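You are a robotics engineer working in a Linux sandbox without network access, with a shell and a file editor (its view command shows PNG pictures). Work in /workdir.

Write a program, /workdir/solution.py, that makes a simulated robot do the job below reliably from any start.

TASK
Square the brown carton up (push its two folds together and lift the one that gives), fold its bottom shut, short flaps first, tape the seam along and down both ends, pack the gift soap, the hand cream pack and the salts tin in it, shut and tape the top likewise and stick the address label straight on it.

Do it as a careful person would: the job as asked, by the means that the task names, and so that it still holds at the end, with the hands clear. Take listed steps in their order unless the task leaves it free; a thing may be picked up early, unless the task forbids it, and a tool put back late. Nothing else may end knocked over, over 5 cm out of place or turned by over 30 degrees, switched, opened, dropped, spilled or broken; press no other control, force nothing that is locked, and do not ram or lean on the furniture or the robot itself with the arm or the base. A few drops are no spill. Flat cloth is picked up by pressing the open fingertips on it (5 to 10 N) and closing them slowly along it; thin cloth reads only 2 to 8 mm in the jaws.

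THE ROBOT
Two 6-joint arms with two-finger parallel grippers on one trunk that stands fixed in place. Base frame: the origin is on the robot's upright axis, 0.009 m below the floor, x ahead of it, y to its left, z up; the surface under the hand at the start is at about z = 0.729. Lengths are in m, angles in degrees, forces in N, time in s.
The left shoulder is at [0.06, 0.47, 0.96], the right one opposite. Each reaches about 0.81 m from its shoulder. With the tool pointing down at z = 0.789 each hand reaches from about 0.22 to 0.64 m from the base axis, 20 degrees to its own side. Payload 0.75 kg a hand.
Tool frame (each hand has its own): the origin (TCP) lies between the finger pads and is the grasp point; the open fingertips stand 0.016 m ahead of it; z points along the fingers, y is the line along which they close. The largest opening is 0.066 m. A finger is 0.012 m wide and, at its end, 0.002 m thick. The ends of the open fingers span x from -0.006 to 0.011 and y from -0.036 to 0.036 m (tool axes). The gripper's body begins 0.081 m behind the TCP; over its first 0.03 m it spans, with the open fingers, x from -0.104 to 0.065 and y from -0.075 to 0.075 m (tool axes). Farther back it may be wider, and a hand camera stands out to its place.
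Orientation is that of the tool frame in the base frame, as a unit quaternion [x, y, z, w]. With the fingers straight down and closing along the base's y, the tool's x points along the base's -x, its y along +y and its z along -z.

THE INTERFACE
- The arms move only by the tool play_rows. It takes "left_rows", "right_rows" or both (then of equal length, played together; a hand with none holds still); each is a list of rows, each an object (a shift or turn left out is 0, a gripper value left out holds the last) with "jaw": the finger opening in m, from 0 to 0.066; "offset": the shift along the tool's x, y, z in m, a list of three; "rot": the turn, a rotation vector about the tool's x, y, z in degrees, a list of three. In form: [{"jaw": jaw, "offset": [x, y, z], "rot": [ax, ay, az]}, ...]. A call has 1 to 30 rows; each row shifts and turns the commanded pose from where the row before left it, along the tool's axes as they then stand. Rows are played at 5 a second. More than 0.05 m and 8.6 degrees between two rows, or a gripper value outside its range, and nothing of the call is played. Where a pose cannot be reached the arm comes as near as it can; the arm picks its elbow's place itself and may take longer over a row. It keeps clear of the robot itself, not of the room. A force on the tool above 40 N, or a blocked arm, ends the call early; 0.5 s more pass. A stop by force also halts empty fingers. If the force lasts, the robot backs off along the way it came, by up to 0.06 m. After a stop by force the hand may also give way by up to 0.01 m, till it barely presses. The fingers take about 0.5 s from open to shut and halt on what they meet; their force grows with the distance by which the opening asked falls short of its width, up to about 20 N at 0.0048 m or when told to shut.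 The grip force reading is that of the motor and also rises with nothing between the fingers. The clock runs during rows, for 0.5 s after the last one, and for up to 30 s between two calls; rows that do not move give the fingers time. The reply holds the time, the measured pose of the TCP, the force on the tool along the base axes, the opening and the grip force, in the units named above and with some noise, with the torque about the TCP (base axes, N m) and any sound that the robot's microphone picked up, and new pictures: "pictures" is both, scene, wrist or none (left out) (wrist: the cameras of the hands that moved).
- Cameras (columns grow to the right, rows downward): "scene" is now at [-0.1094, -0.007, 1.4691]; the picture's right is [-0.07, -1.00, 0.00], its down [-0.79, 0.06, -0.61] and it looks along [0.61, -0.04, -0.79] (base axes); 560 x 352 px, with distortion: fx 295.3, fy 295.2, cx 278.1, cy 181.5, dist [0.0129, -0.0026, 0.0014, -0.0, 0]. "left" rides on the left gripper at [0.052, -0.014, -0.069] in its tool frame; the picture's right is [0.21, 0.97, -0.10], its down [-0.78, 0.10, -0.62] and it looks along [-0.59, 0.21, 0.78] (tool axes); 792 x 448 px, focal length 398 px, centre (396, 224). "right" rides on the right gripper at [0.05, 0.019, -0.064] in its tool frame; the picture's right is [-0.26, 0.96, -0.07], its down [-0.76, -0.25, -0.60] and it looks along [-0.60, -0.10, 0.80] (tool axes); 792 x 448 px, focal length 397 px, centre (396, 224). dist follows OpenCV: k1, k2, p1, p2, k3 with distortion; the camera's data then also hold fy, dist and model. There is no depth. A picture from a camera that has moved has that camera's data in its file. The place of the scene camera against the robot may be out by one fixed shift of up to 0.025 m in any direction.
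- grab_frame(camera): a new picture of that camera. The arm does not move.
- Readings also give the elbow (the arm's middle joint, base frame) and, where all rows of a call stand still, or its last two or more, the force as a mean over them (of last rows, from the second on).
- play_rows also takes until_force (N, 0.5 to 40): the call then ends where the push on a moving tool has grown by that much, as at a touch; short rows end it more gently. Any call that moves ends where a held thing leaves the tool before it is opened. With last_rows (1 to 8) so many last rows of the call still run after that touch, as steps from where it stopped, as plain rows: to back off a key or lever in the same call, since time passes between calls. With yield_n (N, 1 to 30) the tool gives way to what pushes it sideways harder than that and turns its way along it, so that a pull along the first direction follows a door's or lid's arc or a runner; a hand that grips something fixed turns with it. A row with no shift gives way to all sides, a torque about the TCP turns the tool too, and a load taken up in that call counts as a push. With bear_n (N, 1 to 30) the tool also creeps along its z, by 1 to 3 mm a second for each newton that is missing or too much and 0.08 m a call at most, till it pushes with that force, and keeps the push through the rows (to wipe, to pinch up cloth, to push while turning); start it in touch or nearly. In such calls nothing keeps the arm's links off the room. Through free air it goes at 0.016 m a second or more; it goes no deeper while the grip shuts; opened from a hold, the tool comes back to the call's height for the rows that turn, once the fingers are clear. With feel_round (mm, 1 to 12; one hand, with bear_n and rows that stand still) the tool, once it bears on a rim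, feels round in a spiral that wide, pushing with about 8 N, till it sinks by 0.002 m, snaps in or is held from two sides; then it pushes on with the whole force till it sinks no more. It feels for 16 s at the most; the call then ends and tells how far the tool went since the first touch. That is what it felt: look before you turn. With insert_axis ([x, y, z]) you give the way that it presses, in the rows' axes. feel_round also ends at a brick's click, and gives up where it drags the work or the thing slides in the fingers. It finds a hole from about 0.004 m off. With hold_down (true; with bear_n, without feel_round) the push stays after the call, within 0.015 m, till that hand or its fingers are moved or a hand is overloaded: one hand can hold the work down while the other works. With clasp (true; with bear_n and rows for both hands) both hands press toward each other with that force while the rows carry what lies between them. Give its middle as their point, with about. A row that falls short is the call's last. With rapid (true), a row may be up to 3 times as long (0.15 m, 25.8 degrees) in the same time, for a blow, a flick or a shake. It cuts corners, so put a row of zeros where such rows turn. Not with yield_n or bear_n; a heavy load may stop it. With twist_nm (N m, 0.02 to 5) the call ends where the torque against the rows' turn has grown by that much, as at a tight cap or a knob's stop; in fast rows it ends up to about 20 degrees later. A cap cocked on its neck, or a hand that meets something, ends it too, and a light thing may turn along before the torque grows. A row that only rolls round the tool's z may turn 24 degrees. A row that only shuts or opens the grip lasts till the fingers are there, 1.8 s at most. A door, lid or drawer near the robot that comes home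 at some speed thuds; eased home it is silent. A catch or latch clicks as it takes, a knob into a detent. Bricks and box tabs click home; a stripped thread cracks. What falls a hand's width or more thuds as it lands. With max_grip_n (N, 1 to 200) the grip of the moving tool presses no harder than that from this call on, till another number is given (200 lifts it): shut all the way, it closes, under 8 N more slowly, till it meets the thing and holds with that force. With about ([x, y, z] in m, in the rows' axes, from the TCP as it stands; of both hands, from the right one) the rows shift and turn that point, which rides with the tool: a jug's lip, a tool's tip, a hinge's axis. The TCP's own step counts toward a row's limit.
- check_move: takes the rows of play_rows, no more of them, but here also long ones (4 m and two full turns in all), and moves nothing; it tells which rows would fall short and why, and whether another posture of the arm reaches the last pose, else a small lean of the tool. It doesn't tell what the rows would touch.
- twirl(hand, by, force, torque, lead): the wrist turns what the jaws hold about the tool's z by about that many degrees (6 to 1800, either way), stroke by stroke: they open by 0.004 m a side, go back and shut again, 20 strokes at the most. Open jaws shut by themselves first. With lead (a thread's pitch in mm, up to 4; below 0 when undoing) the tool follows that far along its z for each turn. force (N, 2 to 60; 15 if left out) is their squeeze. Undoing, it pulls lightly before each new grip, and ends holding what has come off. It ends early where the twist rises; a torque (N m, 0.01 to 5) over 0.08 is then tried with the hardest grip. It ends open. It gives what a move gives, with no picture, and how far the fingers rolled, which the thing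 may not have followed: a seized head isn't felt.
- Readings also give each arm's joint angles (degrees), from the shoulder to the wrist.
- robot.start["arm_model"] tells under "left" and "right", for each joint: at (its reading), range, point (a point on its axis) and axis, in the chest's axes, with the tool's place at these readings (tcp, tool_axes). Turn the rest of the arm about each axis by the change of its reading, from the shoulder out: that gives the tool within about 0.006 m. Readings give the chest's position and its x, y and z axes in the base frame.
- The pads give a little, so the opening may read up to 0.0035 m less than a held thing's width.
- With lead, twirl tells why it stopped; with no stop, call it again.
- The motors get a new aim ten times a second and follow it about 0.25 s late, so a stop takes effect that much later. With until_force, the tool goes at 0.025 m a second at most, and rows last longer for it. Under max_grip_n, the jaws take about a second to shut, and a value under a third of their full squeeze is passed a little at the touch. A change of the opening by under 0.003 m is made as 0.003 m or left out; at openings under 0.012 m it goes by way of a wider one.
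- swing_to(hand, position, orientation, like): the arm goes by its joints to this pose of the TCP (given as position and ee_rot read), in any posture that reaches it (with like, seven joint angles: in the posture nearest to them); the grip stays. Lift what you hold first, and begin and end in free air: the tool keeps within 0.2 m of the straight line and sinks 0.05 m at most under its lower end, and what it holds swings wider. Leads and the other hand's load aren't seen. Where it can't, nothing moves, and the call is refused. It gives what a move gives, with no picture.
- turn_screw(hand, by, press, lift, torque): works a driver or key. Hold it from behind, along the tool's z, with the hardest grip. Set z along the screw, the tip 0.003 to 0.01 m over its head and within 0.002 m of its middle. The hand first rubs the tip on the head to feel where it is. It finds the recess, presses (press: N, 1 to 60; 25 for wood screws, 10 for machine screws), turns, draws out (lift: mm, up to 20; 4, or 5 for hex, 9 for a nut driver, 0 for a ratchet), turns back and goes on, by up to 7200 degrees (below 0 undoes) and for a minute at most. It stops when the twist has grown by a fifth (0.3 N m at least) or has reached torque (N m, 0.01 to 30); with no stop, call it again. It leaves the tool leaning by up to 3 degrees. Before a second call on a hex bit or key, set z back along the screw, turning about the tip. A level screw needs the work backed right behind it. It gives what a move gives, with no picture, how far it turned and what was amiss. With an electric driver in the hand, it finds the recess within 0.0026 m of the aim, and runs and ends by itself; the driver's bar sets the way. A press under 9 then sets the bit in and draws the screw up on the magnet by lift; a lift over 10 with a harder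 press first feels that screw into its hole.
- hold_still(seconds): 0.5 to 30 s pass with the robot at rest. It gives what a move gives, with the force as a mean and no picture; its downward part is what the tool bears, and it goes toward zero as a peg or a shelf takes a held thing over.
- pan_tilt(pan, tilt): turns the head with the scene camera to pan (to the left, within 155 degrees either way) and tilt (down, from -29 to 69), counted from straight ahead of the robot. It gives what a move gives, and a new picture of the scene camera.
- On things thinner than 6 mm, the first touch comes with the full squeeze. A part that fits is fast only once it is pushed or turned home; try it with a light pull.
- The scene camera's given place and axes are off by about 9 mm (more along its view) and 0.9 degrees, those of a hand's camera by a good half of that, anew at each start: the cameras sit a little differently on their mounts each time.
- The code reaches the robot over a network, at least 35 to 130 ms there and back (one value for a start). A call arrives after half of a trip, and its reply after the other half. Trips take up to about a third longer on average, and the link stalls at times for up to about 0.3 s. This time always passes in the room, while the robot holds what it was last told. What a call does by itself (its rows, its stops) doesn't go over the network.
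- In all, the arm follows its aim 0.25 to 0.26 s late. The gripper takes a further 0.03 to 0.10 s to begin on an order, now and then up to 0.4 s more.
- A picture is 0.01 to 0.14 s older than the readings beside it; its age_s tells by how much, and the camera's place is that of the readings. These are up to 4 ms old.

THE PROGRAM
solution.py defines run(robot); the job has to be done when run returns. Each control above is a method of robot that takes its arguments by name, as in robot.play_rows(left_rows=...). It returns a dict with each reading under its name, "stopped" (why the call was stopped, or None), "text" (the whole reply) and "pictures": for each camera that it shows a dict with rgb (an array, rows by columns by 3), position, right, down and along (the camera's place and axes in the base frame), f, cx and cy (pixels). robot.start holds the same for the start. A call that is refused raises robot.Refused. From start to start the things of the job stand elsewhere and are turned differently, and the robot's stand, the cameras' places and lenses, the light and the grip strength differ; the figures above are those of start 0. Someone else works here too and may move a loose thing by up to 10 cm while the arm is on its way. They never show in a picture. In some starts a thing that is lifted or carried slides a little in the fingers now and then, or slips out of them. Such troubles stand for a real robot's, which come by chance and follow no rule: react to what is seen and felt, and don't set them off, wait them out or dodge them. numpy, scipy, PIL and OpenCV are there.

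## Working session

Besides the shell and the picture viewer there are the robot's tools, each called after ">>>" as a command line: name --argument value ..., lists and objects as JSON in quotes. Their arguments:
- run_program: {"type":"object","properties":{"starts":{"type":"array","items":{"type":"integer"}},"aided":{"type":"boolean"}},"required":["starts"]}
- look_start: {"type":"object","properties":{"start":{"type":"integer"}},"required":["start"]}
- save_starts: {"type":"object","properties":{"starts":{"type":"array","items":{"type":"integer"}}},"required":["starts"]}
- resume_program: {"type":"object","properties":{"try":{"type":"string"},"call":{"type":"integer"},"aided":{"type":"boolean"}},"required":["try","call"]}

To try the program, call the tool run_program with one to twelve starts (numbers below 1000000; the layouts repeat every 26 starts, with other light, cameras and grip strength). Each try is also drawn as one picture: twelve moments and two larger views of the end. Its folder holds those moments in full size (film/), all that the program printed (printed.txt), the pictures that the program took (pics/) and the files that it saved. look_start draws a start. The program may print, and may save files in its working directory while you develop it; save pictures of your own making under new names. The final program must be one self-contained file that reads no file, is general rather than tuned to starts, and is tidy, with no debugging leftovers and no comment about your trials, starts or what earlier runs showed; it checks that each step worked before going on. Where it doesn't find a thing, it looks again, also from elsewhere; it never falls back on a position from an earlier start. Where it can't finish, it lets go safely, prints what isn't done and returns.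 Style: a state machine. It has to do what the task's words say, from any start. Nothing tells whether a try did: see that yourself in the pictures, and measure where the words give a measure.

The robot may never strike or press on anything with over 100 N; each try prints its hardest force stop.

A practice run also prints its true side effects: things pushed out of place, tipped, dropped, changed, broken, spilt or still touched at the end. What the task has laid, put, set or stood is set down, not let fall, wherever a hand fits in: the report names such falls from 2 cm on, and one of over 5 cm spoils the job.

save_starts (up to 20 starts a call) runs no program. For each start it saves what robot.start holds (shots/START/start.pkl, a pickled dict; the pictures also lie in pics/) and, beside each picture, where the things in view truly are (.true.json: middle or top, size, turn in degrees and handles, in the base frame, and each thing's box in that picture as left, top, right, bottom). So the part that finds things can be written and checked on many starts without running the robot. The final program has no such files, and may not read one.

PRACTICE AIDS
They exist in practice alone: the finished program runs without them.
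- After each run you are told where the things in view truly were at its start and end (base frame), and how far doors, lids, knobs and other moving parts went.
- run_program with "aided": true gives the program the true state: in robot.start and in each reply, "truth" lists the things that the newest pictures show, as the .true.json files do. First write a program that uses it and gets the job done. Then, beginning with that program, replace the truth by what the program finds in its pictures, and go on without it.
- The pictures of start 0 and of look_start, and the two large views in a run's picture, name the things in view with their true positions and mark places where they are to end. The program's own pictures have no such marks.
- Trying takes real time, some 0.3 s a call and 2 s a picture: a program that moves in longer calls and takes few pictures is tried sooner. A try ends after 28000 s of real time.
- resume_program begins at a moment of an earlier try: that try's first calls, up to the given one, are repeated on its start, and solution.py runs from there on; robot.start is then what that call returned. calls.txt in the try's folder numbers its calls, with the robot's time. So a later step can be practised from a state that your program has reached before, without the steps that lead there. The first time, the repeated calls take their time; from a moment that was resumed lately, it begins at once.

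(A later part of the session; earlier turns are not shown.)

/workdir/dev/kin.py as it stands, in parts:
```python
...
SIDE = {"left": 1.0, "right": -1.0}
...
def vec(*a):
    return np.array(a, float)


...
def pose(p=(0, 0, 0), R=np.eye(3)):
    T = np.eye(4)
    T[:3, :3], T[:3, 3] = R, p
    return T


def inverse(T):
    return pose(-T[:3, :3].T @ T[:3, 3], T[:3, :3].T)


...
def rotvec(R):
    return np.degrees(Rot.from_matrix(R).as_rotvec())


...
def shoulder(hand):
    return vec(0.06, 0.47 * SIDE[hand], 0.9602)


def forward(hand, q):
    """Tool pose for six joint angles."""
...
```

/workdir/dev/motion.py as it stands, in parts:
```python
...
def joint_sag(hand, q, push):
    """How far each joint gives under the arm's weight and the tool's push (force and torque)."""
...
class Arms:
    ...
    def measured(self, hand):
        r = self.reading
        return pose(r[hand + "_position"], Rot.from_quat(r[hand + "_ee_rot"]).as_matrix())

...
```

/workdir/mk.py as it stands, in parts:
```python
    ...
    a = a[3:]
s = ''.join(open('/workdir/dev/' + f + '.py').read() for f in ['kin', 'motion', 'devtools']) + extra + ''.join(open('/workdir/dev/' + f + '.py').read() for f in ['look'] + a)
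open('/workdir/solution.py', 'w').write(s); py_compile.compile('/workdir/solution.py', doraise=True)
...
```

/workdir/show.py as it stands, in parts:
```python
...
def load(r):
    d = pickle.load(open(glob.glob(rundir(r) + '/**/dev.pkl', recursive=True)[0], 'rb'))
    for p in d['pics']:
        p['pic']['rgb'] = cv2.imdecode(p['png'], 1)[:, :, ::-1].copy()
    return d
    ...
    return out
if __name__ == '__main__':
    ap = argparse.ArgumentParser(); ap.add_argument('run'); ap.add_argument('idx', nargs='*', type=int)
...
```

>>> run_program --starts '[19,3,8]' --aided true

```text
start 19: the program ran to its end; ended at 179 s after 185 calls; force stops 0; side effects: none; picture: runs/046_start19/film.png
truly, at the start (base frame, m): brown carton middle [0.35, 0.069, 0.729], turned -87.0 degrees; gift soap middle [0.319, 0.418, 0.749], turned 69.0 degrees; brown carton inside top [0.306, 0.066, 0.806], turned -87.0 degrees; hand cream pack middle [0.413, 0.371, 0.75], turned 53.0 degrees; salts tin middle [0.483, 0.356, 0.754], turned -176.0 degrees; address label middle [0.461, -0.417, 0.811], turned -81.0 degrees; brown carton back wall middle [0.359, -0.081, 0.738], turned to 178.0 degrees (shut 90.0, open 0.0); order tray middle [0.399, 0.384, 0.733], turned -110.0 degrees; brown carton left wall middle [0.348, 0.104, 0.736], turned to 2.0 degrees (shut 90.0, open 0.0); brown carton back bottom flap middle [0.27, -0.086, 0.738], turned to 0.0 degrees (shut 90.0, open 0.0); brown carton back top flap middle [0.448, -0.075, 0.738], turned to 0.0 degrees (shut 90.0, open 0.0); brown carton front bottom flap middle [0.261, 0.064, 0.729], turned to 0.0 degrees (shut 90.0, open 0.0); brown carton front top flap middle [0.439, 0.074, 0.729], turned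 to 0.0 degrees (shut 90.0, open 0.0); brown carton left bottom flap middle [0.263, 0.099, 0.736], turned to 0.0 degrees (shut 90.0, open 0.0); brown carton left top flap middle [0.433, 0.109, 0.736], turned to 0.0 degrees (shut 90.0, open 0.0); red tape gun middle [0.431, -0.274, 0.764], turned 9.0 degrees
truly, at the end (base frame, m): brown carton middle [0.35, 0.069, 0.729], turned -87.0 degrees; gift soap middle [0.319, 0.418, 0.749], turned 69.0 degrees; brown carton inside top [0.306, 0.066, 0.806], turned -87.0 degrees; hand cream pack middle [0.413, 0.371, 0.75], turned 53.0 degrees; salts tin middle [0.483, 0.356, 0.754], turned -176.0 degrees; address label middle [0.461, -0.417, 0.811], turned -81.0 degrees; label feeder middle [0.487, -0.412, 0.773], turned -81.0 degrees; order tray middle [0.399, 0.384, 0.733], turned -110.0 degrees; tape board middle [0.445, -0.348, 0.731], turned -81.0 degrees; red tape gun middle [0.431, -0.274, 0.764], turned 9.0 degrees
truly, parts that move: brown carton back wall turns from 90 (shut) to 0 (open) degrees: 178 at the start, 178 to 178 on the way, 178 at the end; brown carton left wall turns from 90 (shut) to 0 (open) degrees: 2 at the start, 2 to 2 on the way, 2 at the end; brown carton back bottom flap turns from 90 (shut) to 0 (open) degrees: 0 at the start, 0 to 0 on the way, 0 at the end; brown carton back top flap turns from 90 (shut) to 0 (open) degrees: 0 at the start, 0 to 0 on the way, 0 at the end; brown carton front bottom flap turns from 90 (shut) to 0 (open) degrees: 0 at the start, 0 to 0 on the way, 0 at the end; brown carton front top flap turns from 90 (shut) to 0 (open) degrees: 0 at the start, 0 to 0 on the way, 0 at the end; brown carton left bottom flap turns from 90 (shut) to 0 (open) degrees: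 0 at the start, 0 to 0 on the way, 0 at the end; brown carton left top flap turns from 90 (shut) to 0 (open) degrees: 0 at the start, 0 to 0 on the way, 0 at the end

start 3: the program ran to its end; ended at 171 s after 185 calls; force stops 0; side effects: none; picture: runs/046_start3/film.png
truly, at the start (base frame, m): brown carton middle [0.4, 0.085, 0.726], turned -79.0 degrees; gift soap middle [0.499, 0.449, 0.744], turned -167.0 degrees; brown carton inside top [0.357, 0.077, 0.803], turned -79.0 degrees; hand cream pack middle [0.502, 0.371, 0.746], turned -11.0 degrees; salts tin middle [0.494, 0.311, 0.751], turned 159.0 degrees; address label middle [0.438, -0.412, 0.808], turned -84.0 degrees; brown carton back bottom flap middle [0.341, -0.079, 0.735], turned to 0.0 degrees (shut 90.0, open 0.0); brown carton back wall middle [0.429, -0.062, 0.735], turned to 178.0 degrees (shut 90.0, open 0.0); brown carton front bottom flap middle [0.313, 0.068, 0.726], turned to 0.0 degrees (shut 90.0, open 0.0); brown carton left bottom flap middle [0.31, 0.104, 0.733], turned to 0.0 degrees (shut 90.0, open 0.0); brown carton left wall middle [0.394, 0.12, 0.733], turned to 2.0 degrees (shut 90.0, open 0.0); brown carton back top flap middle [0.516, -0.045, 0.735], turned to 0.0 degrees (shut 90.0, open 0.0); brown carton front top flap middle [0.488, 0.102, 0.726], turned to 0.0 degrees (shut 90.0, open 0.0); brown carton left top flap middle [0.477, 0.136, 0.733], turned to 0.0 degrees (shut 90.0, open 0.0); order tray middle [0.502, 0.373, 0.73], turned 172.0 degrees; red tape gun middle [0.416, -0.268, 0.761], turned 6.0 degrees
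truly, at the end (base frame, m): brown carton middle [0.4, 0.085, 0.726], turned -79.0 degrees; gift soap middle [0.499, 0.449, 0.744], turned -167.0 degrees; brown carton inside top [0.357, 0.077, 0.803], turned -79.0 degrees; hand cream pack middle [0.502, 0.371, 0.746], turned -11.0 degrees; salts tin middle [0.494, 0.311, 0.751], turned 159.0 degrees; address label middle [0.438, -0.412, 0.808], turned -84.0 degrees; label feeder middle [0.464, -0.409, 0.77], turned -84.0 degrees; tape board middle [0.426, -0.343, 0.728], turned -84.0 degrees; order tray middle [0.502, 0.373, 0.73], turned 172.0 degrees; red tape gun middle [0.416, -0.268, 0.761], turned 6.0 degrees
truly, parts that move: brown carton back bottom flap turns from 90 (shut) to 0 (open) degrees: 0 at the start, 0 to 0 on the way, 0 at the end; brown carton back wall turns from 90 (shut) to 0 (open) degrees: 178 at the start, 178 to 178 on the way, 178 at the end; brown carton front bottom flap turns from 90 (shut) to 0 (open) degrees: 0 at the start, 0 to 0 on the way, 0 at the end; brown carton left bottom flap turns from 90 (shut) to 0 (open) degrees: 0 at the start, 0 to 0 on the way, 0 at the end; brown carton left wall turns from 90 (shut) to 0 (open) degrees: 2 at the start, 2 to 2 on the way, 2 at the end; brown carton back top flap turns from 90 (shut) to 0 (open) degrees: 0 at the start, 0 to 0 on the way, 0 at the end; brown carton front top flap turns from 90 (shut) to 0 (open) degrees: 0 at the start, 0 to 0 on the way, 0 at the end; brown carton left top flap turns from 90 (shut) to 0 (open) degrees: 0 at the start, 0 to 0 on the way, 0 at the end

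start 8: the program ran to its end; ended at 173 s after 185 calls; force stops 0; side effects: none; picture: runs/046_start8/film.png
truly, at the start (base frame, m): brown carton middle [0.4, 0.066, 0.721], turned -102.0 degrees; gift soap middle [0.569, 0.361, 0.741], turned -28.0 degrees; brown carton inside top [0.356, 0.076, 0.798], turned -102.0 degrees; hand cream pack middle [0.489, 0.373, 0.742], turned -104.0 degrees; salts tin middle [0.412, 0.334, 0.748], turned 90.0 degrees; address label middle [0.424, -0.439, 0.803], turned -97.0 degrees; brown carton back wall middle [0.368, -0.08, 0.73], turned to 178.0 degrees (shut 90.0, open 0.0); brown carton back bottom flap middle [0.281, -0.061, 0.73], turned to 0.0 degrees (shut 90.0, open 0.0); brown carton back top flap middle [0.454, -0.099, 0.73], turned to 0.0 degrees (shut 90.0, open 0.0); brown carton front bottom flap middle [0.313, 0.085, 0.721], turned to 0.0 degrees (shut 90.0, open 0.0); brown carton left wall middle [0.407, 0.1, 0.728], turned to 2.0 degrees (shut 90.0, open 0.0); brown carton left bottom flap middle [0.324, 0.118, 0.728], turned to 0.0 degrees (shut 90.0, open 0.0); brown carton front top flap middle [0.486, 0.047, 0.721], turned to 0.0 degrees (shut 90.0, open 0.0); order tray middle [0.491, 0.369, 0.725], turned 95.0 degrees; brown carton left top flap middle [0.49, 0.082, 0.728], turned to 0.0 degrees (shut 90.0, open 0.0); red tape gun middle [0.435, -0.294, 0.757], turned -7.0 degrees
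truly, at the end (base frame, m): gift soap middle [0.569, 0.361, 0.741], turned -28.0 degrees; brown carton inside top [0.356, 0.076, 0.798], turned -102.0 degrees; hand cream pack middle [0.489, 0.373, 0.742], turned -104.0 degrees; salts tin middle [0.412, 0.334, 0.748], turned 90.0 degrees; address label middle [0.424, -0.439, 0.803], turned -97.0 degrees; label feeder middle [0.45, -0.442, 0.765], turned -97.0 degrees; tape board middle [0.428, -0.369, 0.724], turned -97.0 degrees; order tray middle [0.491, 0.369, 0.725], turned 95.0 degrees; red tape gun middle [0.435, -0.294, 0.757], turned -7.0 degrees
truly, parts that move: brown carton back wall turns from 90 (shut) to 0 (open) degrees: 178 at the start, 178 to 178 on the way, 178 at the end; brown carton back bottom flap turns from 90 (shut) to 0 (open) degrees: 0 at the start, 0 to 0 on the way, 0 at the end; brown carton back top flap turns from 90 (shut) to 0 (open) degrees: 0 at the start, 0 to 0 on the way, 0 at the end; brown carton front bottom flap turns from 90 (shut) to 0 (open) degrees: 0 at the start, 0 to 0 on the way, 0 at the end; brown carton left wall turns from 90 (shut) to 0 (open) degrees: 2 at the start, 2 to 2 on the way, 2 at the end; brown carton left bottom flap turns from 90 (shut) to 0 (open) degrees: 0 at the start, 0 to 0 on the way, 0 at the end; brown carton front top flap turns from 90 (shut) to 0 (open) degrees: 0 at the start, 0 to 0 on the way, 0 at the end; brown carton left top flap turns from 90 (shut) to 0 (open) degrees: 0 at the start, 0 to 0 on the way, 0 at the end
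```

```bash
cd /workdir && ls runs | tail -3; ./show.py 46 4 7 10 13 16 19 36 39 42 45 48 51 -c 4 -s 0.4
```

```text
046_start19
046_start3
046_start8
```

View /workdir/tmp/a.png

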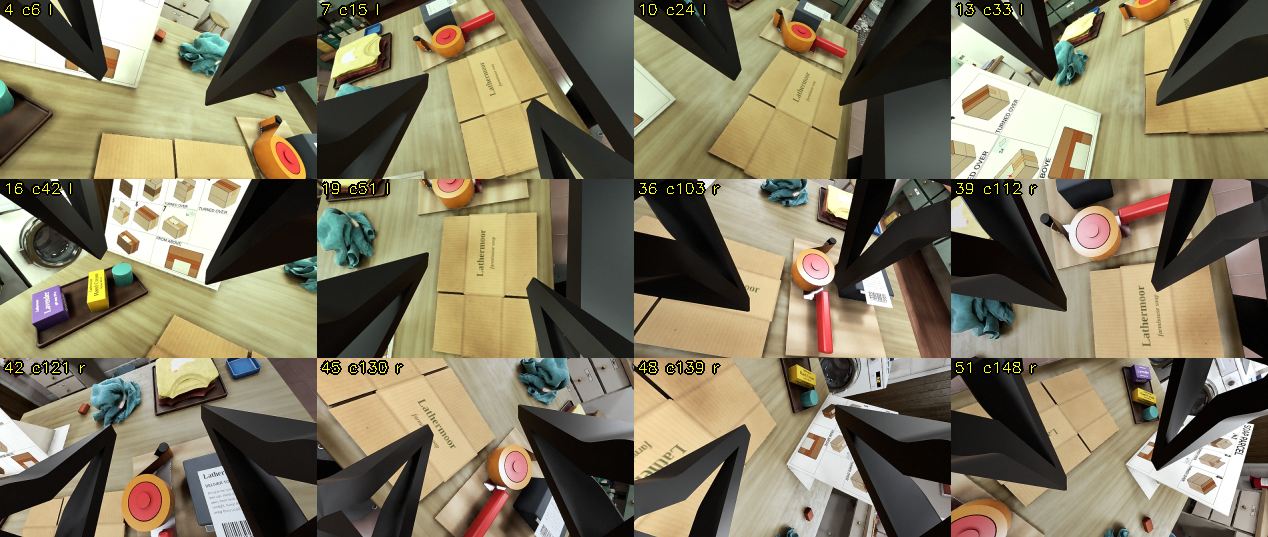

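```bash
cd /workdir && cat > tmp/sfm.py <<'EOF'
import sys; sys.path[:0]=['/workdir','/workdir/dev']
import show, pickle, time
from kin import *
import scipy.sparse as sp
from scipy.sparse.csgraph import connected_components
def campose(p): return pose(p['position'], Rot.from_matrix(np.column_stack([p['right'],p['down'],p['along']])).as_matrix())
def Kmat(p): return np.array([[p['f'],0,p['cx']],[0,p.get('fy',p['f']),p['cy']],[0,0,1.]])
def features(p, mask, z):
    V=campose(p); K=Kmat(p); g=cv2.cvtColor(p['rgb'],cv2.COLOR_RGB2GRAY)
    if 'dist' in p: g=cv2.undistort(g,K,np.array(p['dist']))
    sift=cv2.SIFT_create(1500,contrastThreshold=0.012)
    P=K@inverse(V)[:3]; s=0.001
    H=P@np.array([[0,-s,0.95],[-s,0,0.7],[0,0,z],[0,0,1]])
    o=cv2.warpPerspective(cv2.GaussianBlur(g,(0,0),0.7),H,(1400,800),flags=cv2.INTER_LINEAR|cv2.WARP_INVERSE_MAP)
    m=cv2.warpPerspective(mask,H,(1400,800),flags=cv2.INTER_NEAREST|cv2.WARP_INVERSE_MAP)
    uu,vv=np.meshgrid(np.arange(1400),np.arange(800)); m[H[2,0]*uu+H[2,1]*vv+H[2,2]<0.05]=0
    k,d=sift.detectAndCompute(o,cv2.erode(m,np.ones((9,9))))
    k2,d2=sift.detectAndCompute(g,mask)
    uv=np.vstack([cv2.perspectiveTransform(np.array([[x.pt for x in k]]),H)[0],[x.pt for x in k2]]); d=np.vstack([d,d2])
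    return (uv-K[:2,2])/np.diag(K)[:2], np.sqrt(d/d.sum(1,keepdims=True))
def tracks(run):
    d=show.load(run); pics=[p for p in d['pics'] if p['call']>0]
    z=d['pics'][0]['truth']['brown carton']['centre'][2]
    masks={}
    for c in ('left','right'):
        g=np.percentile([p['pic']['rgb'].max(2) for p in pics if p['cam']==c],50,axis=0)
        masks[c]=cv2.erode((cv2.medianBlur(g.astype(np.uint8),15)>90).astype(np.uint8),np.ones((17,17)))
    masks['scene']=np.zeros((352,560),np.uint8); masks['scene'][:235,60:500]=1
    F=[features(p['pic'],masks[p['cam']],z) for p in pics]; V=[campose(p['pic']) for p in pics]
    off=np.cumsum([0]+[len(f[0]) for f in F]); E=[]
    for i in range(len(F)):
        for j in range(i):
            S=F[i][1]@F[j][1].T; b=S.argmax(1); a=np.arange(len(b)); s1=S[a,b]; mutual=S.argmax(0)[b]==a; S[a,b]=0
            ok=mutual&((1-s1)<0.6*(1-S.max(1))); a,b=a[ok],b[ok]
            if len(a)<20: continue
            M,inl=cv2.findEssentialMat(F[i][0][a],F[j][0][b],np.eye(3),cv2.RANSAC,0.999,1.2/398)
            if inl is None or inl.sum()<18: continue
            inl=inl.ravel()>0; E+=list(zip(a[inl]+off[i],b[inl]+off[j]))
    E=np.array(E); n,lab=connected_components(sp.coo_matrix((np.ones(len(E)),E.T),shape=(off[-1],)*2),directed=False)
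    view=np.searchsorted(off,np.arange(off[-1]),'right')-1; uv=np.vstack([f[0] for f in F])
    ok=np.bincount(lab)[lab]>=3
    for p in pics: p.pop('png'); p['pic'].pop('rgb')
    return dict(pics=pics,view=view[ok],uv=uv[ok],pt=np.unique(lab[ok],return_inverse=True)[1],V=np.array(V),z=z)
if __name__=='__main__':
    for r in sys.argv[1:]:
        t=time.time(); T=tracks(r); pickle.dump(T,open('/workdir/tmp/tracks_%s.pkl'%r.replace(':','_'),'wb'))
        print(r,len(T['uv']),T['pt'].max(),np.sort(np.bincount(T['view']))[[0,1,2,5,30]],np.bincount(T['view'])[0],time.time()-t)
EOF
cd tmp; python3 sfm.py 46:19 46:3 46:8
```

```text
46:19 28630 3894 [ 55 128 247 322 478] 55 129.1692976951599
46:3 30163 3341 [120 154 161 309 499] 161 85.7115888595581
46:8 25020 3306 [120 183 193 240 420] 120 117.0805082321167
```

```bash
cd /workdir && cat > tmp/ba.py <<'EOF'
from sfm import *
def twist(x): return pose(x[:3], Rot.from_rotvec(x[3:6]).as_matrix())
def triangulate(V,view,uv,pt,w=None):
    d=np.einsum('nij,nj->ni',V[view,:3,:3],np.c_[uv,np.ones(len(uv))]); d/=np.linalg.norm(d,axis=1)[:,None]
    M=np.eye(3)-0.999*d[:,:,None]*d[:,None,:]
    if w is not None: M=M*w[:,None,None]
    A=np.zeros((pt.max()+1,3,3)); b=np.zeros((pt.max()+1,3))
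    np.add.at(A,pt,M); np.add.at(b,pt,np.einsum('nij,nj->ni',M,V[view,:3,3]+0.4*d))
    return np.linalg.solve(A,b[...,None])[...,0]
def adjust(model,sigma,view,uv,pt,scales=(30,20,10,5,3,2,1,1,.7,.7,.7)):
    x=np.zeros(len(sigma)); V=model(x); X=triangulate(V,view,uv,pt); n=len(V); m=len(X)
    for it,sc in enumerate(scales):
        V=model(x); iV=np.linalg.inv(V)
        D=np.array([(iV@model(x+d)-np.eye(4))[:,[0,1,2,2,0,1],[3,3,3,1,2,0]].ravel() for d in np.eye(len(x))*1e-6]).T/1e-6
        c=np.einsum('nij,nj->ni',iV[view,:3,:3],X[pt])+iV[view,:3,3]; z=np.maximum(c[:,2],0.03)
        r=(uv-c[:,:2]/z[:,None])*400; e=np.linalg.norm(r,axis=1); w=(c[:,2]>0.03)/(1+(e/sc)**2)**1.5+1e-9
        Jc=np.zeros((len(z),2,3)); Jc[:,0,0]=Jc[:,1,1]=1; Jc[:,:,2]=-c[:,:2]/z[:,None]; Jc*=(400*np.sqrt(w)/z)[:,None,None]; r=r*np.sqrt(w)[:,None]
        Jv=np.concatenate([-Jc,np.cross(Jc,c[:,None,:])],2); Jp=Jc@iV[view,:3,:3]
        U=np.zeros((n,6,6)); np.add.at(U,view,Jv.transpose(0,2,1)@Jv); gu=np.zeros((n,6)); np.add.at(gu,view,np.einsum('nij,ni->nj',Jv,r))
        P=np.zeros((m,3,3))+np.eye(3)*30; np.add.at(P,pt,Jp.transpose(0,2,1)@Jp); gp=np.zeros((m,3)); np.add.at(gp,pt,np.einsum('nij,ni->nj',Jp,r))
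        W=np.zeros((m,n,6,3)); np.add.at(W,(pt,view),Jv.transpose(0,2,1)@Jp); W=W.reshape(m,n*6,3); Pi=np.linalg.inv(P); WP=W@Pi
        S=sp.block_diag(U).toarray()-np.tensordot(WP,W,([0,2],[0,2])); g=gu.ravel()-np.einsum('mij,mj->i',WP,gp)
        dx=np.linalg.solve(D.T@S@D+np.diag(sigma**-2.),D.T@g-x/sigma**2); x=x+dx
        X=X+np.einsum('mij,mj->mi',Pi,gp-np.einsum('mij,i->mj',W,D@dx))
    return x,model(x),X,e
def joints(p): return np.delete(np.array(p['reading'][p['cam']+'_joint angles'],float),2)
def tool(p): r=p['reading']; h=p['cam']; return pose(r[h+'_position'],Rot.from_quat(r[h+'_ee_rot']).as_matrix())
if __name__=='__main__':
    np.set_printoptions(precision=1,suppress=True,linewidth=160)
    for r in sys.argv[1:]:
        T=pickle.load(open('tracks_%s.pkl'%r,'rb')); V0=T['V']; n=len(V0)
        def model(x):
            x=x.reshape(n,6); D=np.tile(np.eye(4),(n,1,1)); D[:,:3,:3]=Rot.from_rotvec(x[:,3:]).as_matrix(); D[:,:3,3]=x[:,:3]; return V0@D
        x,V,X,e=adjust(model,np.tile([.003]*3+[.03]*3,n),T['view'],T['uv'],T['pt'])
        print(r,np.percentile(e,[25,50,75,90]).round(2).tolist()); T.update(free=V,X=X,e=e); pickle.dump(T,open('tracks_%s.pkl'%r,'wb'))
        if r=='46_19':
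          for k in list(range(1,9))+list(range(31,41)):
            p=T['pics'][k]; Tr=tool(p); Tt=V[k]@inverse(V0[k])@Tr
            print(p['cam'][0],joints(p).round(),(Tt-Tr)[:3,3]*1e3,rotvec(Tt[:3,:3]@Tr[:3,:3].T),rotvec(Tr[:3,:3].T@Tt[:3,:3]))
EOF
cd tmp; time python3 ba.py 46_19 46_3 46_8
```

```text
46_19 [0.21, 0.43, 1.16, 8.9]
l [31. 15. 90. 20. 63. 11.] [-0.1 -2.7 -2.9] [ 0.  -0.4  0.9] [-0.2 -0.7 -0.7]
l [ 39.   6. 108.  38.  56.  32.] [-0.5 -3.9 -0.2] [ 0.4 -0.2  1.2] [-0.  -0.9 -1. ]
l [ 18.  -0. 112.  58.  56.  27.] [ 3.5 -3.1  0.6] [1.  0.3 1.6] [-0.3 -1.6 -1. ]
l [ 24.   6. 105.  68.  65.  49.] [ 4.7 -4.5  1. ] [1.1 0.5 1.6] [ 0.4 -1.5 -1.3]
l [ 40.  -9. 138.  64.  34.  20.] [ 0.3 -1.2  0.4] [1.2 0.  1.5] [-0.6 -1.5 -1. ]
l [ 50.  -1. 119.  77.  35.   7.] [ 1.3 -2.5  0. ] [1.1 0.5 1.7] [-0.8 -1.5 -1.3]
l [ 34.  25.  67.  17.  97. -46.] [ 0.9  0.4 -4.3] [-0.3 -0.3  0.8] [-0.3 -0.6 -0.6]
l [ 33.  24.  72.  10.  76. -72.] [ 3.5  1.6 -4.7] [-0.4 -0.3  0.6] [-0.5 -0.3 -0.5]
r [ 27.  13.  93.  18.  80. -25.] [ 0.1 -3.9 -4.7] [-1.1 -1.9  2.8] [ 2.1  0.5 -2.8]
r [ 19.  32.  67.  27. 102. -20.] [ 0.6 -2.8 -7.4] [-1.1 -1.7  2.2] [ 2.3  0.6 -1.8]
r [50. 21. 80. -2. 99. 28.] [ 1.4  2.9 -0.9] [-0.  -1.4  3. ] [ 1.4 -1.8 -2.4]
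r [ 43.  31.  57.  34. 103.  48.] [ 2.9  2.7 -2.2] [ 0.  -1.9  1.6] [ 0.9 -1.4 -1.8]
r [54. 16. 92.  3. 61. 92.] [1.  6.1 2.1] [-0.1 -1.8  3.2] [-0.9 -0.9 -3.5]
r [ 32.   6. 113.  44.  37.  80.] [ 0.1  0.7 -2.8] [-1.5 -1.9  3. ] [ 0.6 -0.7 -3.7]
r [ 48.  16. 104.  15.  17.  88.] [-4.2  6.5  2.9] [-0.8 -2.2  3.2] [-0.4  0.6 -3.9]
r [ 54.   4. 118.   4.  18. 136.] [-2.1  5.2  4.7] [-0.1 -2.   3.6] [ 0.1  1.5 -3.9]
r [ 19.  -1. 134.  33. -22. 165.] [-2.2  3.3 -1.7] [-2.5 -1.   3.3] [ 2.   0.4 -3.7]
r [ 24.  -1. 137.  64. -22. 164.] [-2.2  0.4 -2.2] [-2.6 -0.8  3.3] [ 1.5 -0.  -4. ]
46_3 [0.21, 0.44, 1.38, 21.55]
46_8 [0.22, 0.48, 1.49, 13.51]
real	0m4.250s
user	0m7.677s
sys	0m0.311s
```

```bash
cd /workdir/tmp && cat > fit.py <<'EOF'
from ba import *
from scipy.optimize import least_squares
exec(open('/workdir/dev/motion.py').read())
np.set_printoptions(precision=1,suppress=True,linewidth=170)
blocks=dict(cam=6,off=6,sag=4,gain=6,base=6,play=4)
def armmodel(h,q,sag,P):
    dq=P['off']+np.r_[0,P['sag'],0]*sag+P['gain']*(q-vec(35,15,100,20,60,0))/100+np.r_[0,P['play'],0]*np.sign(sag)
    return pose(shoulder(h))@twist(P['base']*([1e-3]*3+[.01745]*3))@pose(-shoulder(h))@forward(h,q+dq)
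if __name__=='__main__':
  for r in sys.argv[1:]:
    T=pickle.load(open('tracks_%s.pkl'%r,'rb'))
    for h in SIDE:
        ks=[k for k,p in enumerate(T['pics']) if p['cam']==h]; Q=[joints(T['pics'][k]) for k in ks]; S=[joint_sag(h,q,np.zeros(6)) for q in Q]
        C=inverse(tool(T['pics'][ks[0]]))@T['V'][ks[0]]
        for use in (('cam','base'),('cam','base','off'),('cam','base','off','sag'),('cam','base','off','gain'),('cam','base','off','sag','gain','play')):
            def unpack(x):
                P={b:np.zeros(n) for b,n in blocks.items()}; i=1
                for b in use: P[b]=x[i:i+blocks[b]]; i+=blocks[b]
                return P
            def res(x):
                P=unpack(x); out=[]
                for k,q,s in zip(ks,Q,S):
                    M=armmodel(h,q,s,P)@twist(P['cam']*([1e-3]*3+[.01745]*3))@C; F=T['free'][k]
                    out+=[(M[:3,3]-F[:3,3]-x[0]*0.01*(F[:3,3]-vec(.4,0,1)))*1e3,rotvec(M[:3,:3]@F[:3,:3].T)*6]
                return np.r_[np.concatenate(out),x*0.05]
            s=least_squares(res,np.zeros(1+sum(blocks[b] for b in use)),loss='soft_l1'); e=s.fun[:len(ks)*6].reshape(-1,2,3)
            print(r,h[0],'+'.join(use[2:]),'pos %.2f rot %.2f'%tuple(np.median(np.linalg.norm(e,axis=2),0)/[1,6]),*(['sc%.1f'%s.x[0]]+['%s%s'%(b,v) for b,v in unpack(s.x).items() if b in use] if use[-1]=='sag' else []))
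EOF
python3 fit.py 46_19 46_3 46_8 | sed 's/  */ /g'
```

```text
46_19 l pos 1.94 rot 1.10
46_19 l off pos 0.50 rot 0.08
46_19 l off+sag pos 0.50 rot 0.08 sc-0.5 cam[ 3.4 -1.5 3.5 -0.1 -0.3 -0.1] off[ 0. -0.2 0.6 0.2 -1.7 0.1] sag[-0. -0.5 0. 0.1] base[-0.3 0.8 9.2 0.7 1. -0. ]
46_19 l off+gain pos 0.50 rot 0.08
46_19 l off+sag+gain+play pos 0.45 rot 0.08
46_19 r pos 4.13 rot 1.35
46_19 r off pos 0.37 rot 0.07
46_19 r off+sag pos 0.35 rot 0.07 sc-0.8 cam[ 2.3 2.6 -4.2 0.5 -0.1 -0.8] off[ 0.4 -0.6 0.2 -2.7 -1.1 -0.8] sag[ 0. 0.1 0.1 -0.1] base[-0.3 2.2 -4. 0.6 1.3 0.4]
46_19 r off+gain pos 0.33 rot 0.06
46_19 r off+sag+gain+play pos 0.32 rot 0.07
46_3 l pos 0.68 rot 0.19
46_3 l off pos 0.44 rot 0.08
46_3 l off+sag pos 0.45 rot 0.08 sc1.5 cam[ 5.6 -4.4 -2.7 0.2 0.5 0.3] off[-0. 0.2 0.2 0. -0.3 -0.3] sag[-0. -0.1 -0. 0.1] base[-2.4 1.6 -9.1 -0.7 -0.7 0. ]
46_3 l off+gain pos 0.45 rot 0.08
46_3 l off+sag+gain+play pos 0.43 rot 0.08
46_3 r pos 4.43 rot 1.12
46_3 r off pos 0.45 rot 0.08
46_3 r off+sag pos 0.45 rot 0.08 sc1.5 cam[-2.2 3.2 1.7 0.1 -0. 0.2] off[-0.5 -0.2 -0.3 2.7 -0. 0.2] sag[-0. 0.5 0. -0.1] base[-2.5 0.3 2.6 -0.6 -0.3 -0.5]
46_3 r off+gain pos 0.47 rot 0.07
46_3 r off+sag+gain+play pos 0.46 rot 0.07
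46_8 l pos 2.76 rot 1.32
46_8 l off pos 0.53 rot 0.09
46_8 l off+sag pos 0.52 rot 0.09 sc0.3 cam[-2.9 -4.5 -6.1 -0. -0.9 -0.9] off[ 0.1 -0.3 0.1 -0.1 2.3 0.9] sag[ 0. -0.7 -0.1 0.3] base[ 7.3 -2.7 -7. 0.1 -0.3 -0.1]
46_8 l off+gain pos 0.51 rot 0.09
46_8 l off+sag+gain+play pos 0.49 rot 0.09
46_8 r pos 2.77 rot 0.72
46_8 r off pos 0.66 rot 0.11
46_8 r off+sag pos 0.67 rot 0.11 sc0.1 cam[ 6.7 -2.9 0.7 0.1 -0.1 0.1] off[ 0.1 -0.1 -0.2 -1.3 0.7 0.1] sag[0. 0.2 0. 0. ] base[-0.6 -1.7 -6.9 -0.2 -0.6 0.1]
46_8 r off+gain pos 0.67 rot 0.11
46_8 r off+sag+gain+play pos 0.66 rot 0.11
```

```bash
cd /workdir
for r in 013 014 015 017 018 026; do echo == $r; sed -n '/^def experiment/,$p' runs/${r}_start19/solution.py | tail -n +3 | sed 's/; *DEV[^;]*//g;s/; angles([^)]*)//g' | grep -v "^ *DEV.snap"; done
```

```text
== 013
    p = robot.pan_tilt(pan=0, tilt=50)["pictures"]["scene"]
    z0 = tr("order tray")["foot_top_z"][0]
    def frame():
        Pr = np.array(tr("back wall")["pivot"]); Pm = np.array(tr("left wall")["pivot"])
        u = unit((Pm - Pr) * [1, 1, 0]); Pr[2] = z0
        return Pr, Pr + 0.37 * u, u
    Pr, Pl, u = frame()
    D0 = tip(Pr + 0.10 * u + 0.03 * EZ, tool_axes(-EZ, u))
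    A.swing("right", shifted(D0, 0.05 * EZ))
    A.move({"right": shifted(D0, -0.017 * EZ)}, speed=0.08)
    A.move({"right": A.aim["right"]}, push={"right": -6 * EZ})
    A.move({"right": shifted(A.aim["right"], 0.015 * u)}, speed=0.03)
    A.move({"right": shifted(A.aim["right"], 0.05 * EZ)}, push={"right": 0 * EZ})
    def at(h, out, up):
        Pr, Pl, u = frame(); s = SIDE[h]
        return tip((Pl if s > 0 else Pr) + s * out * u + up * EZ, tool_axes(lean(-s * u, 25), u), (0, s * 0.033, 0.016))
    dz = {}
    for h in SIDE:
        A.swing(h, at(h, 0.008, 0.06)); A.move({h: at(h, 0.008, 0.012)})
        A.move({h: at(h, 0.008, -0.003)}, speed=0.02)
        dz[h] = A.measured(h)[2, 3] - at(h, 0, 0)[2, 3]
    DEV.log(dz)
    for hl, hr in ((0.003, 0.008), (0.002, 0.010), (0.0045, 0.007)):
        H = {"left": hl + dz["left"], "right": hr + dz["right"]}
        A.move({h: [at(h, 0.008, H[h]), at(h, 0.0, H[h])] for h in SIDE}, speed=0.02)
        for F in (8, 16, 22, 26):
            r = A.play({h: [A.aim[h]] * 5 for h in SIDE}, push={h: -SIDE[h] * F * u for h in SIDE})
            if r["stopped"] or tr("left wall")["now"] > 5: break
        DEV.state("end")
        if r["stopped"] or tr("left wall")["now"] > 5: break
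        A.play({h: [A.aim[h]] * 5 for h in SIDE}, push={h: 0 * u for h in SIDE})
        A.move({h: at(h, 0.008, 0.012) for h in SIDE})
== 014
    u = turn(EZ, 2) @ EY
    T0 = A.aim["right"]
    for a in (3, 4, 6, 8, 11, 15, 20):
        d = 0.15 * (u * (1 - math.cos(math.radians(a))) + EZ * (math.sin(math.radians(a)) - 0.035))
        r = A.move({"right": shifted(T0, d)}, speed=0.02)
        if r["stopped"]: break
== 015
    z0 = 0.727
    Pr = np.array(tr("back wall")["pivot"]); Pm = np.array(tr("left wall")["pivot"])
    u = unit((Pm - Pr) * [1, 1, 0])
    a0 = math.radians(tr("left wall")["now"])
    H = Pr + 0.15 * (u * math.cos(a0) - EZ * math.sin(a0)); Pl = H + 0.22 * u
    DEV.log(H, Pl)
    for F in (12, 6, 3, 0):
        A.play({h: [A.aim[h]] * 3 for h in SIDE}, push={h: -SIDE[h] * F * u for h in SIDE})
    A.move({"left": shifted(A.aim["left"], 0.02 * u + 0.01 * EZ)})
    L = lambda out, up: tip(Pl + out * u + up * EZ, tool_axes(lean(-u, 48), u))
    A.move({"left": [shifted(A.aim["left"], 0.04 * u), L(0.02, 0.01), L(0.01, 0.001), L(0.003, 0.001)]}, jaws={"left": 0.0}, speed=0.05)
    def Rr(a, ln):
        a = math.radians(a)
        return tip(H + 0.15 * (-u * math.cos(a) + EZ * math.sin(a)) - 0.002 * u, tool_axes(lean(u, ln), u), (0, -0.033, 0.016 - 0.015 * min(1, a)))
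    for a in (30, 40, 50, 60, 70, 80, 90):
        r = A.move({"right": Rr(a, 25)}, speed=0.05)
    for a in (80, 70, 60, 50, 90, 100, 110, 90, 80, 70, 60):
        r = A.move({"right": Rr(a, 25)}, speed=0.05)
== 017
    u = turn(EZ, 6) @ EY
    T = A.aim["right"]; off = (0, 0.033, 0.016)
    p = apply(A.measured("right"), off)
    z0 = 0.727
    def at(a):
        return tip(vec(p[0], p[1], z0 + 0.007 + 0.15 * math.sin(math.radians(a))), tool_axes(lean(u, 5), u), off)
    A.move({"left": shifted(A.aim["left"], 0.02 * u + 0.02 * EZ), "right": at(127)}, speed=0.05)
    A.move({"left": shifted(A.aim["left"], 0.1 * u + 0.14 * EZ)})
    for a in (140, 155, 170):
        A.move({"right": at(a)}, speed=0.05)
        A.move({"right": shifted(at(90), 0.01 * EZ)}, speed=0.05)
== 018
    u = turn(EZ, 9) @ EY
    T = A.aim["right"]
    A.note(robot.hold_still(seconds=20))
    A.move({"right": shifted(T, 0.03 * EZ - 0.03 * u)}, speed=0.03)
    A.move({"right": shifted(T, 0.06 * EZ - 0.08 * u)}, speed=0.03)
    A.move({"right": shifted(T, 0.08 * EZ - 0.12 * u)}, speed=0.03)
    for k in range(3):
        A.note(robot.hold_still(seconds=5))
== 026
    K = carton(); h = "right"
    def at(K, g=0, back=0):
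        R = turn(EX, g) @ tool_axes(EZ, -EY)
        return K @ pose(vec(0, 0.077, -0.047 - back), R)
    A.move({h: shifted(A.aim[h], 0.06 * SIDE[h] * EY + 0.05 * EZ) for h in SIDE}, jaws={h: 0.066 for h in SIDE})
    DEV.log(postures(h, at(K, 30, 0.11)), postures(h, at(K)))
    A.swing(h, shifted(at(K, 30, 0.11), 0.06 * EZ))
    A.move({h: [at(K, 30, 0.11), at(K, 22, 0.06), at(K, 10, 0.025), at(K, 2, -0.008)]}, speed=0.06)
    K = shifted(K, 0.006 * K[:3, 2])
    A.play({h: [at(K)] * 5}, jaws={h: 0})
    E0 = pose((0.345, -0.03, 0.727 + 0.1265), np.column_stack([EY, np.cross(-EZ, EY), -EZ]))
    E = pose((0.37, -0.03, 0.727 + 0.1265), turn(EZ, -120) @ E0[:3, :3])
    A.move({h: at(shifted(K, 0.05 * EZ))}, speed=0.08)
    Ks = [shifted(between(K, E, t), (0.05 - 0.03 * t + 0.05 * math.sin(math.pi * t)) * EZ) for t in np.linspace(0.125, 1, 8)]
    A.move({h: [at(k) for k in Ks]}, speed=0.08, spin=30)
    A.move({h: at(E)}, speed=0.03)
    A.play({h: [at(E)] * 3}, jaws={h: 0.04})
```

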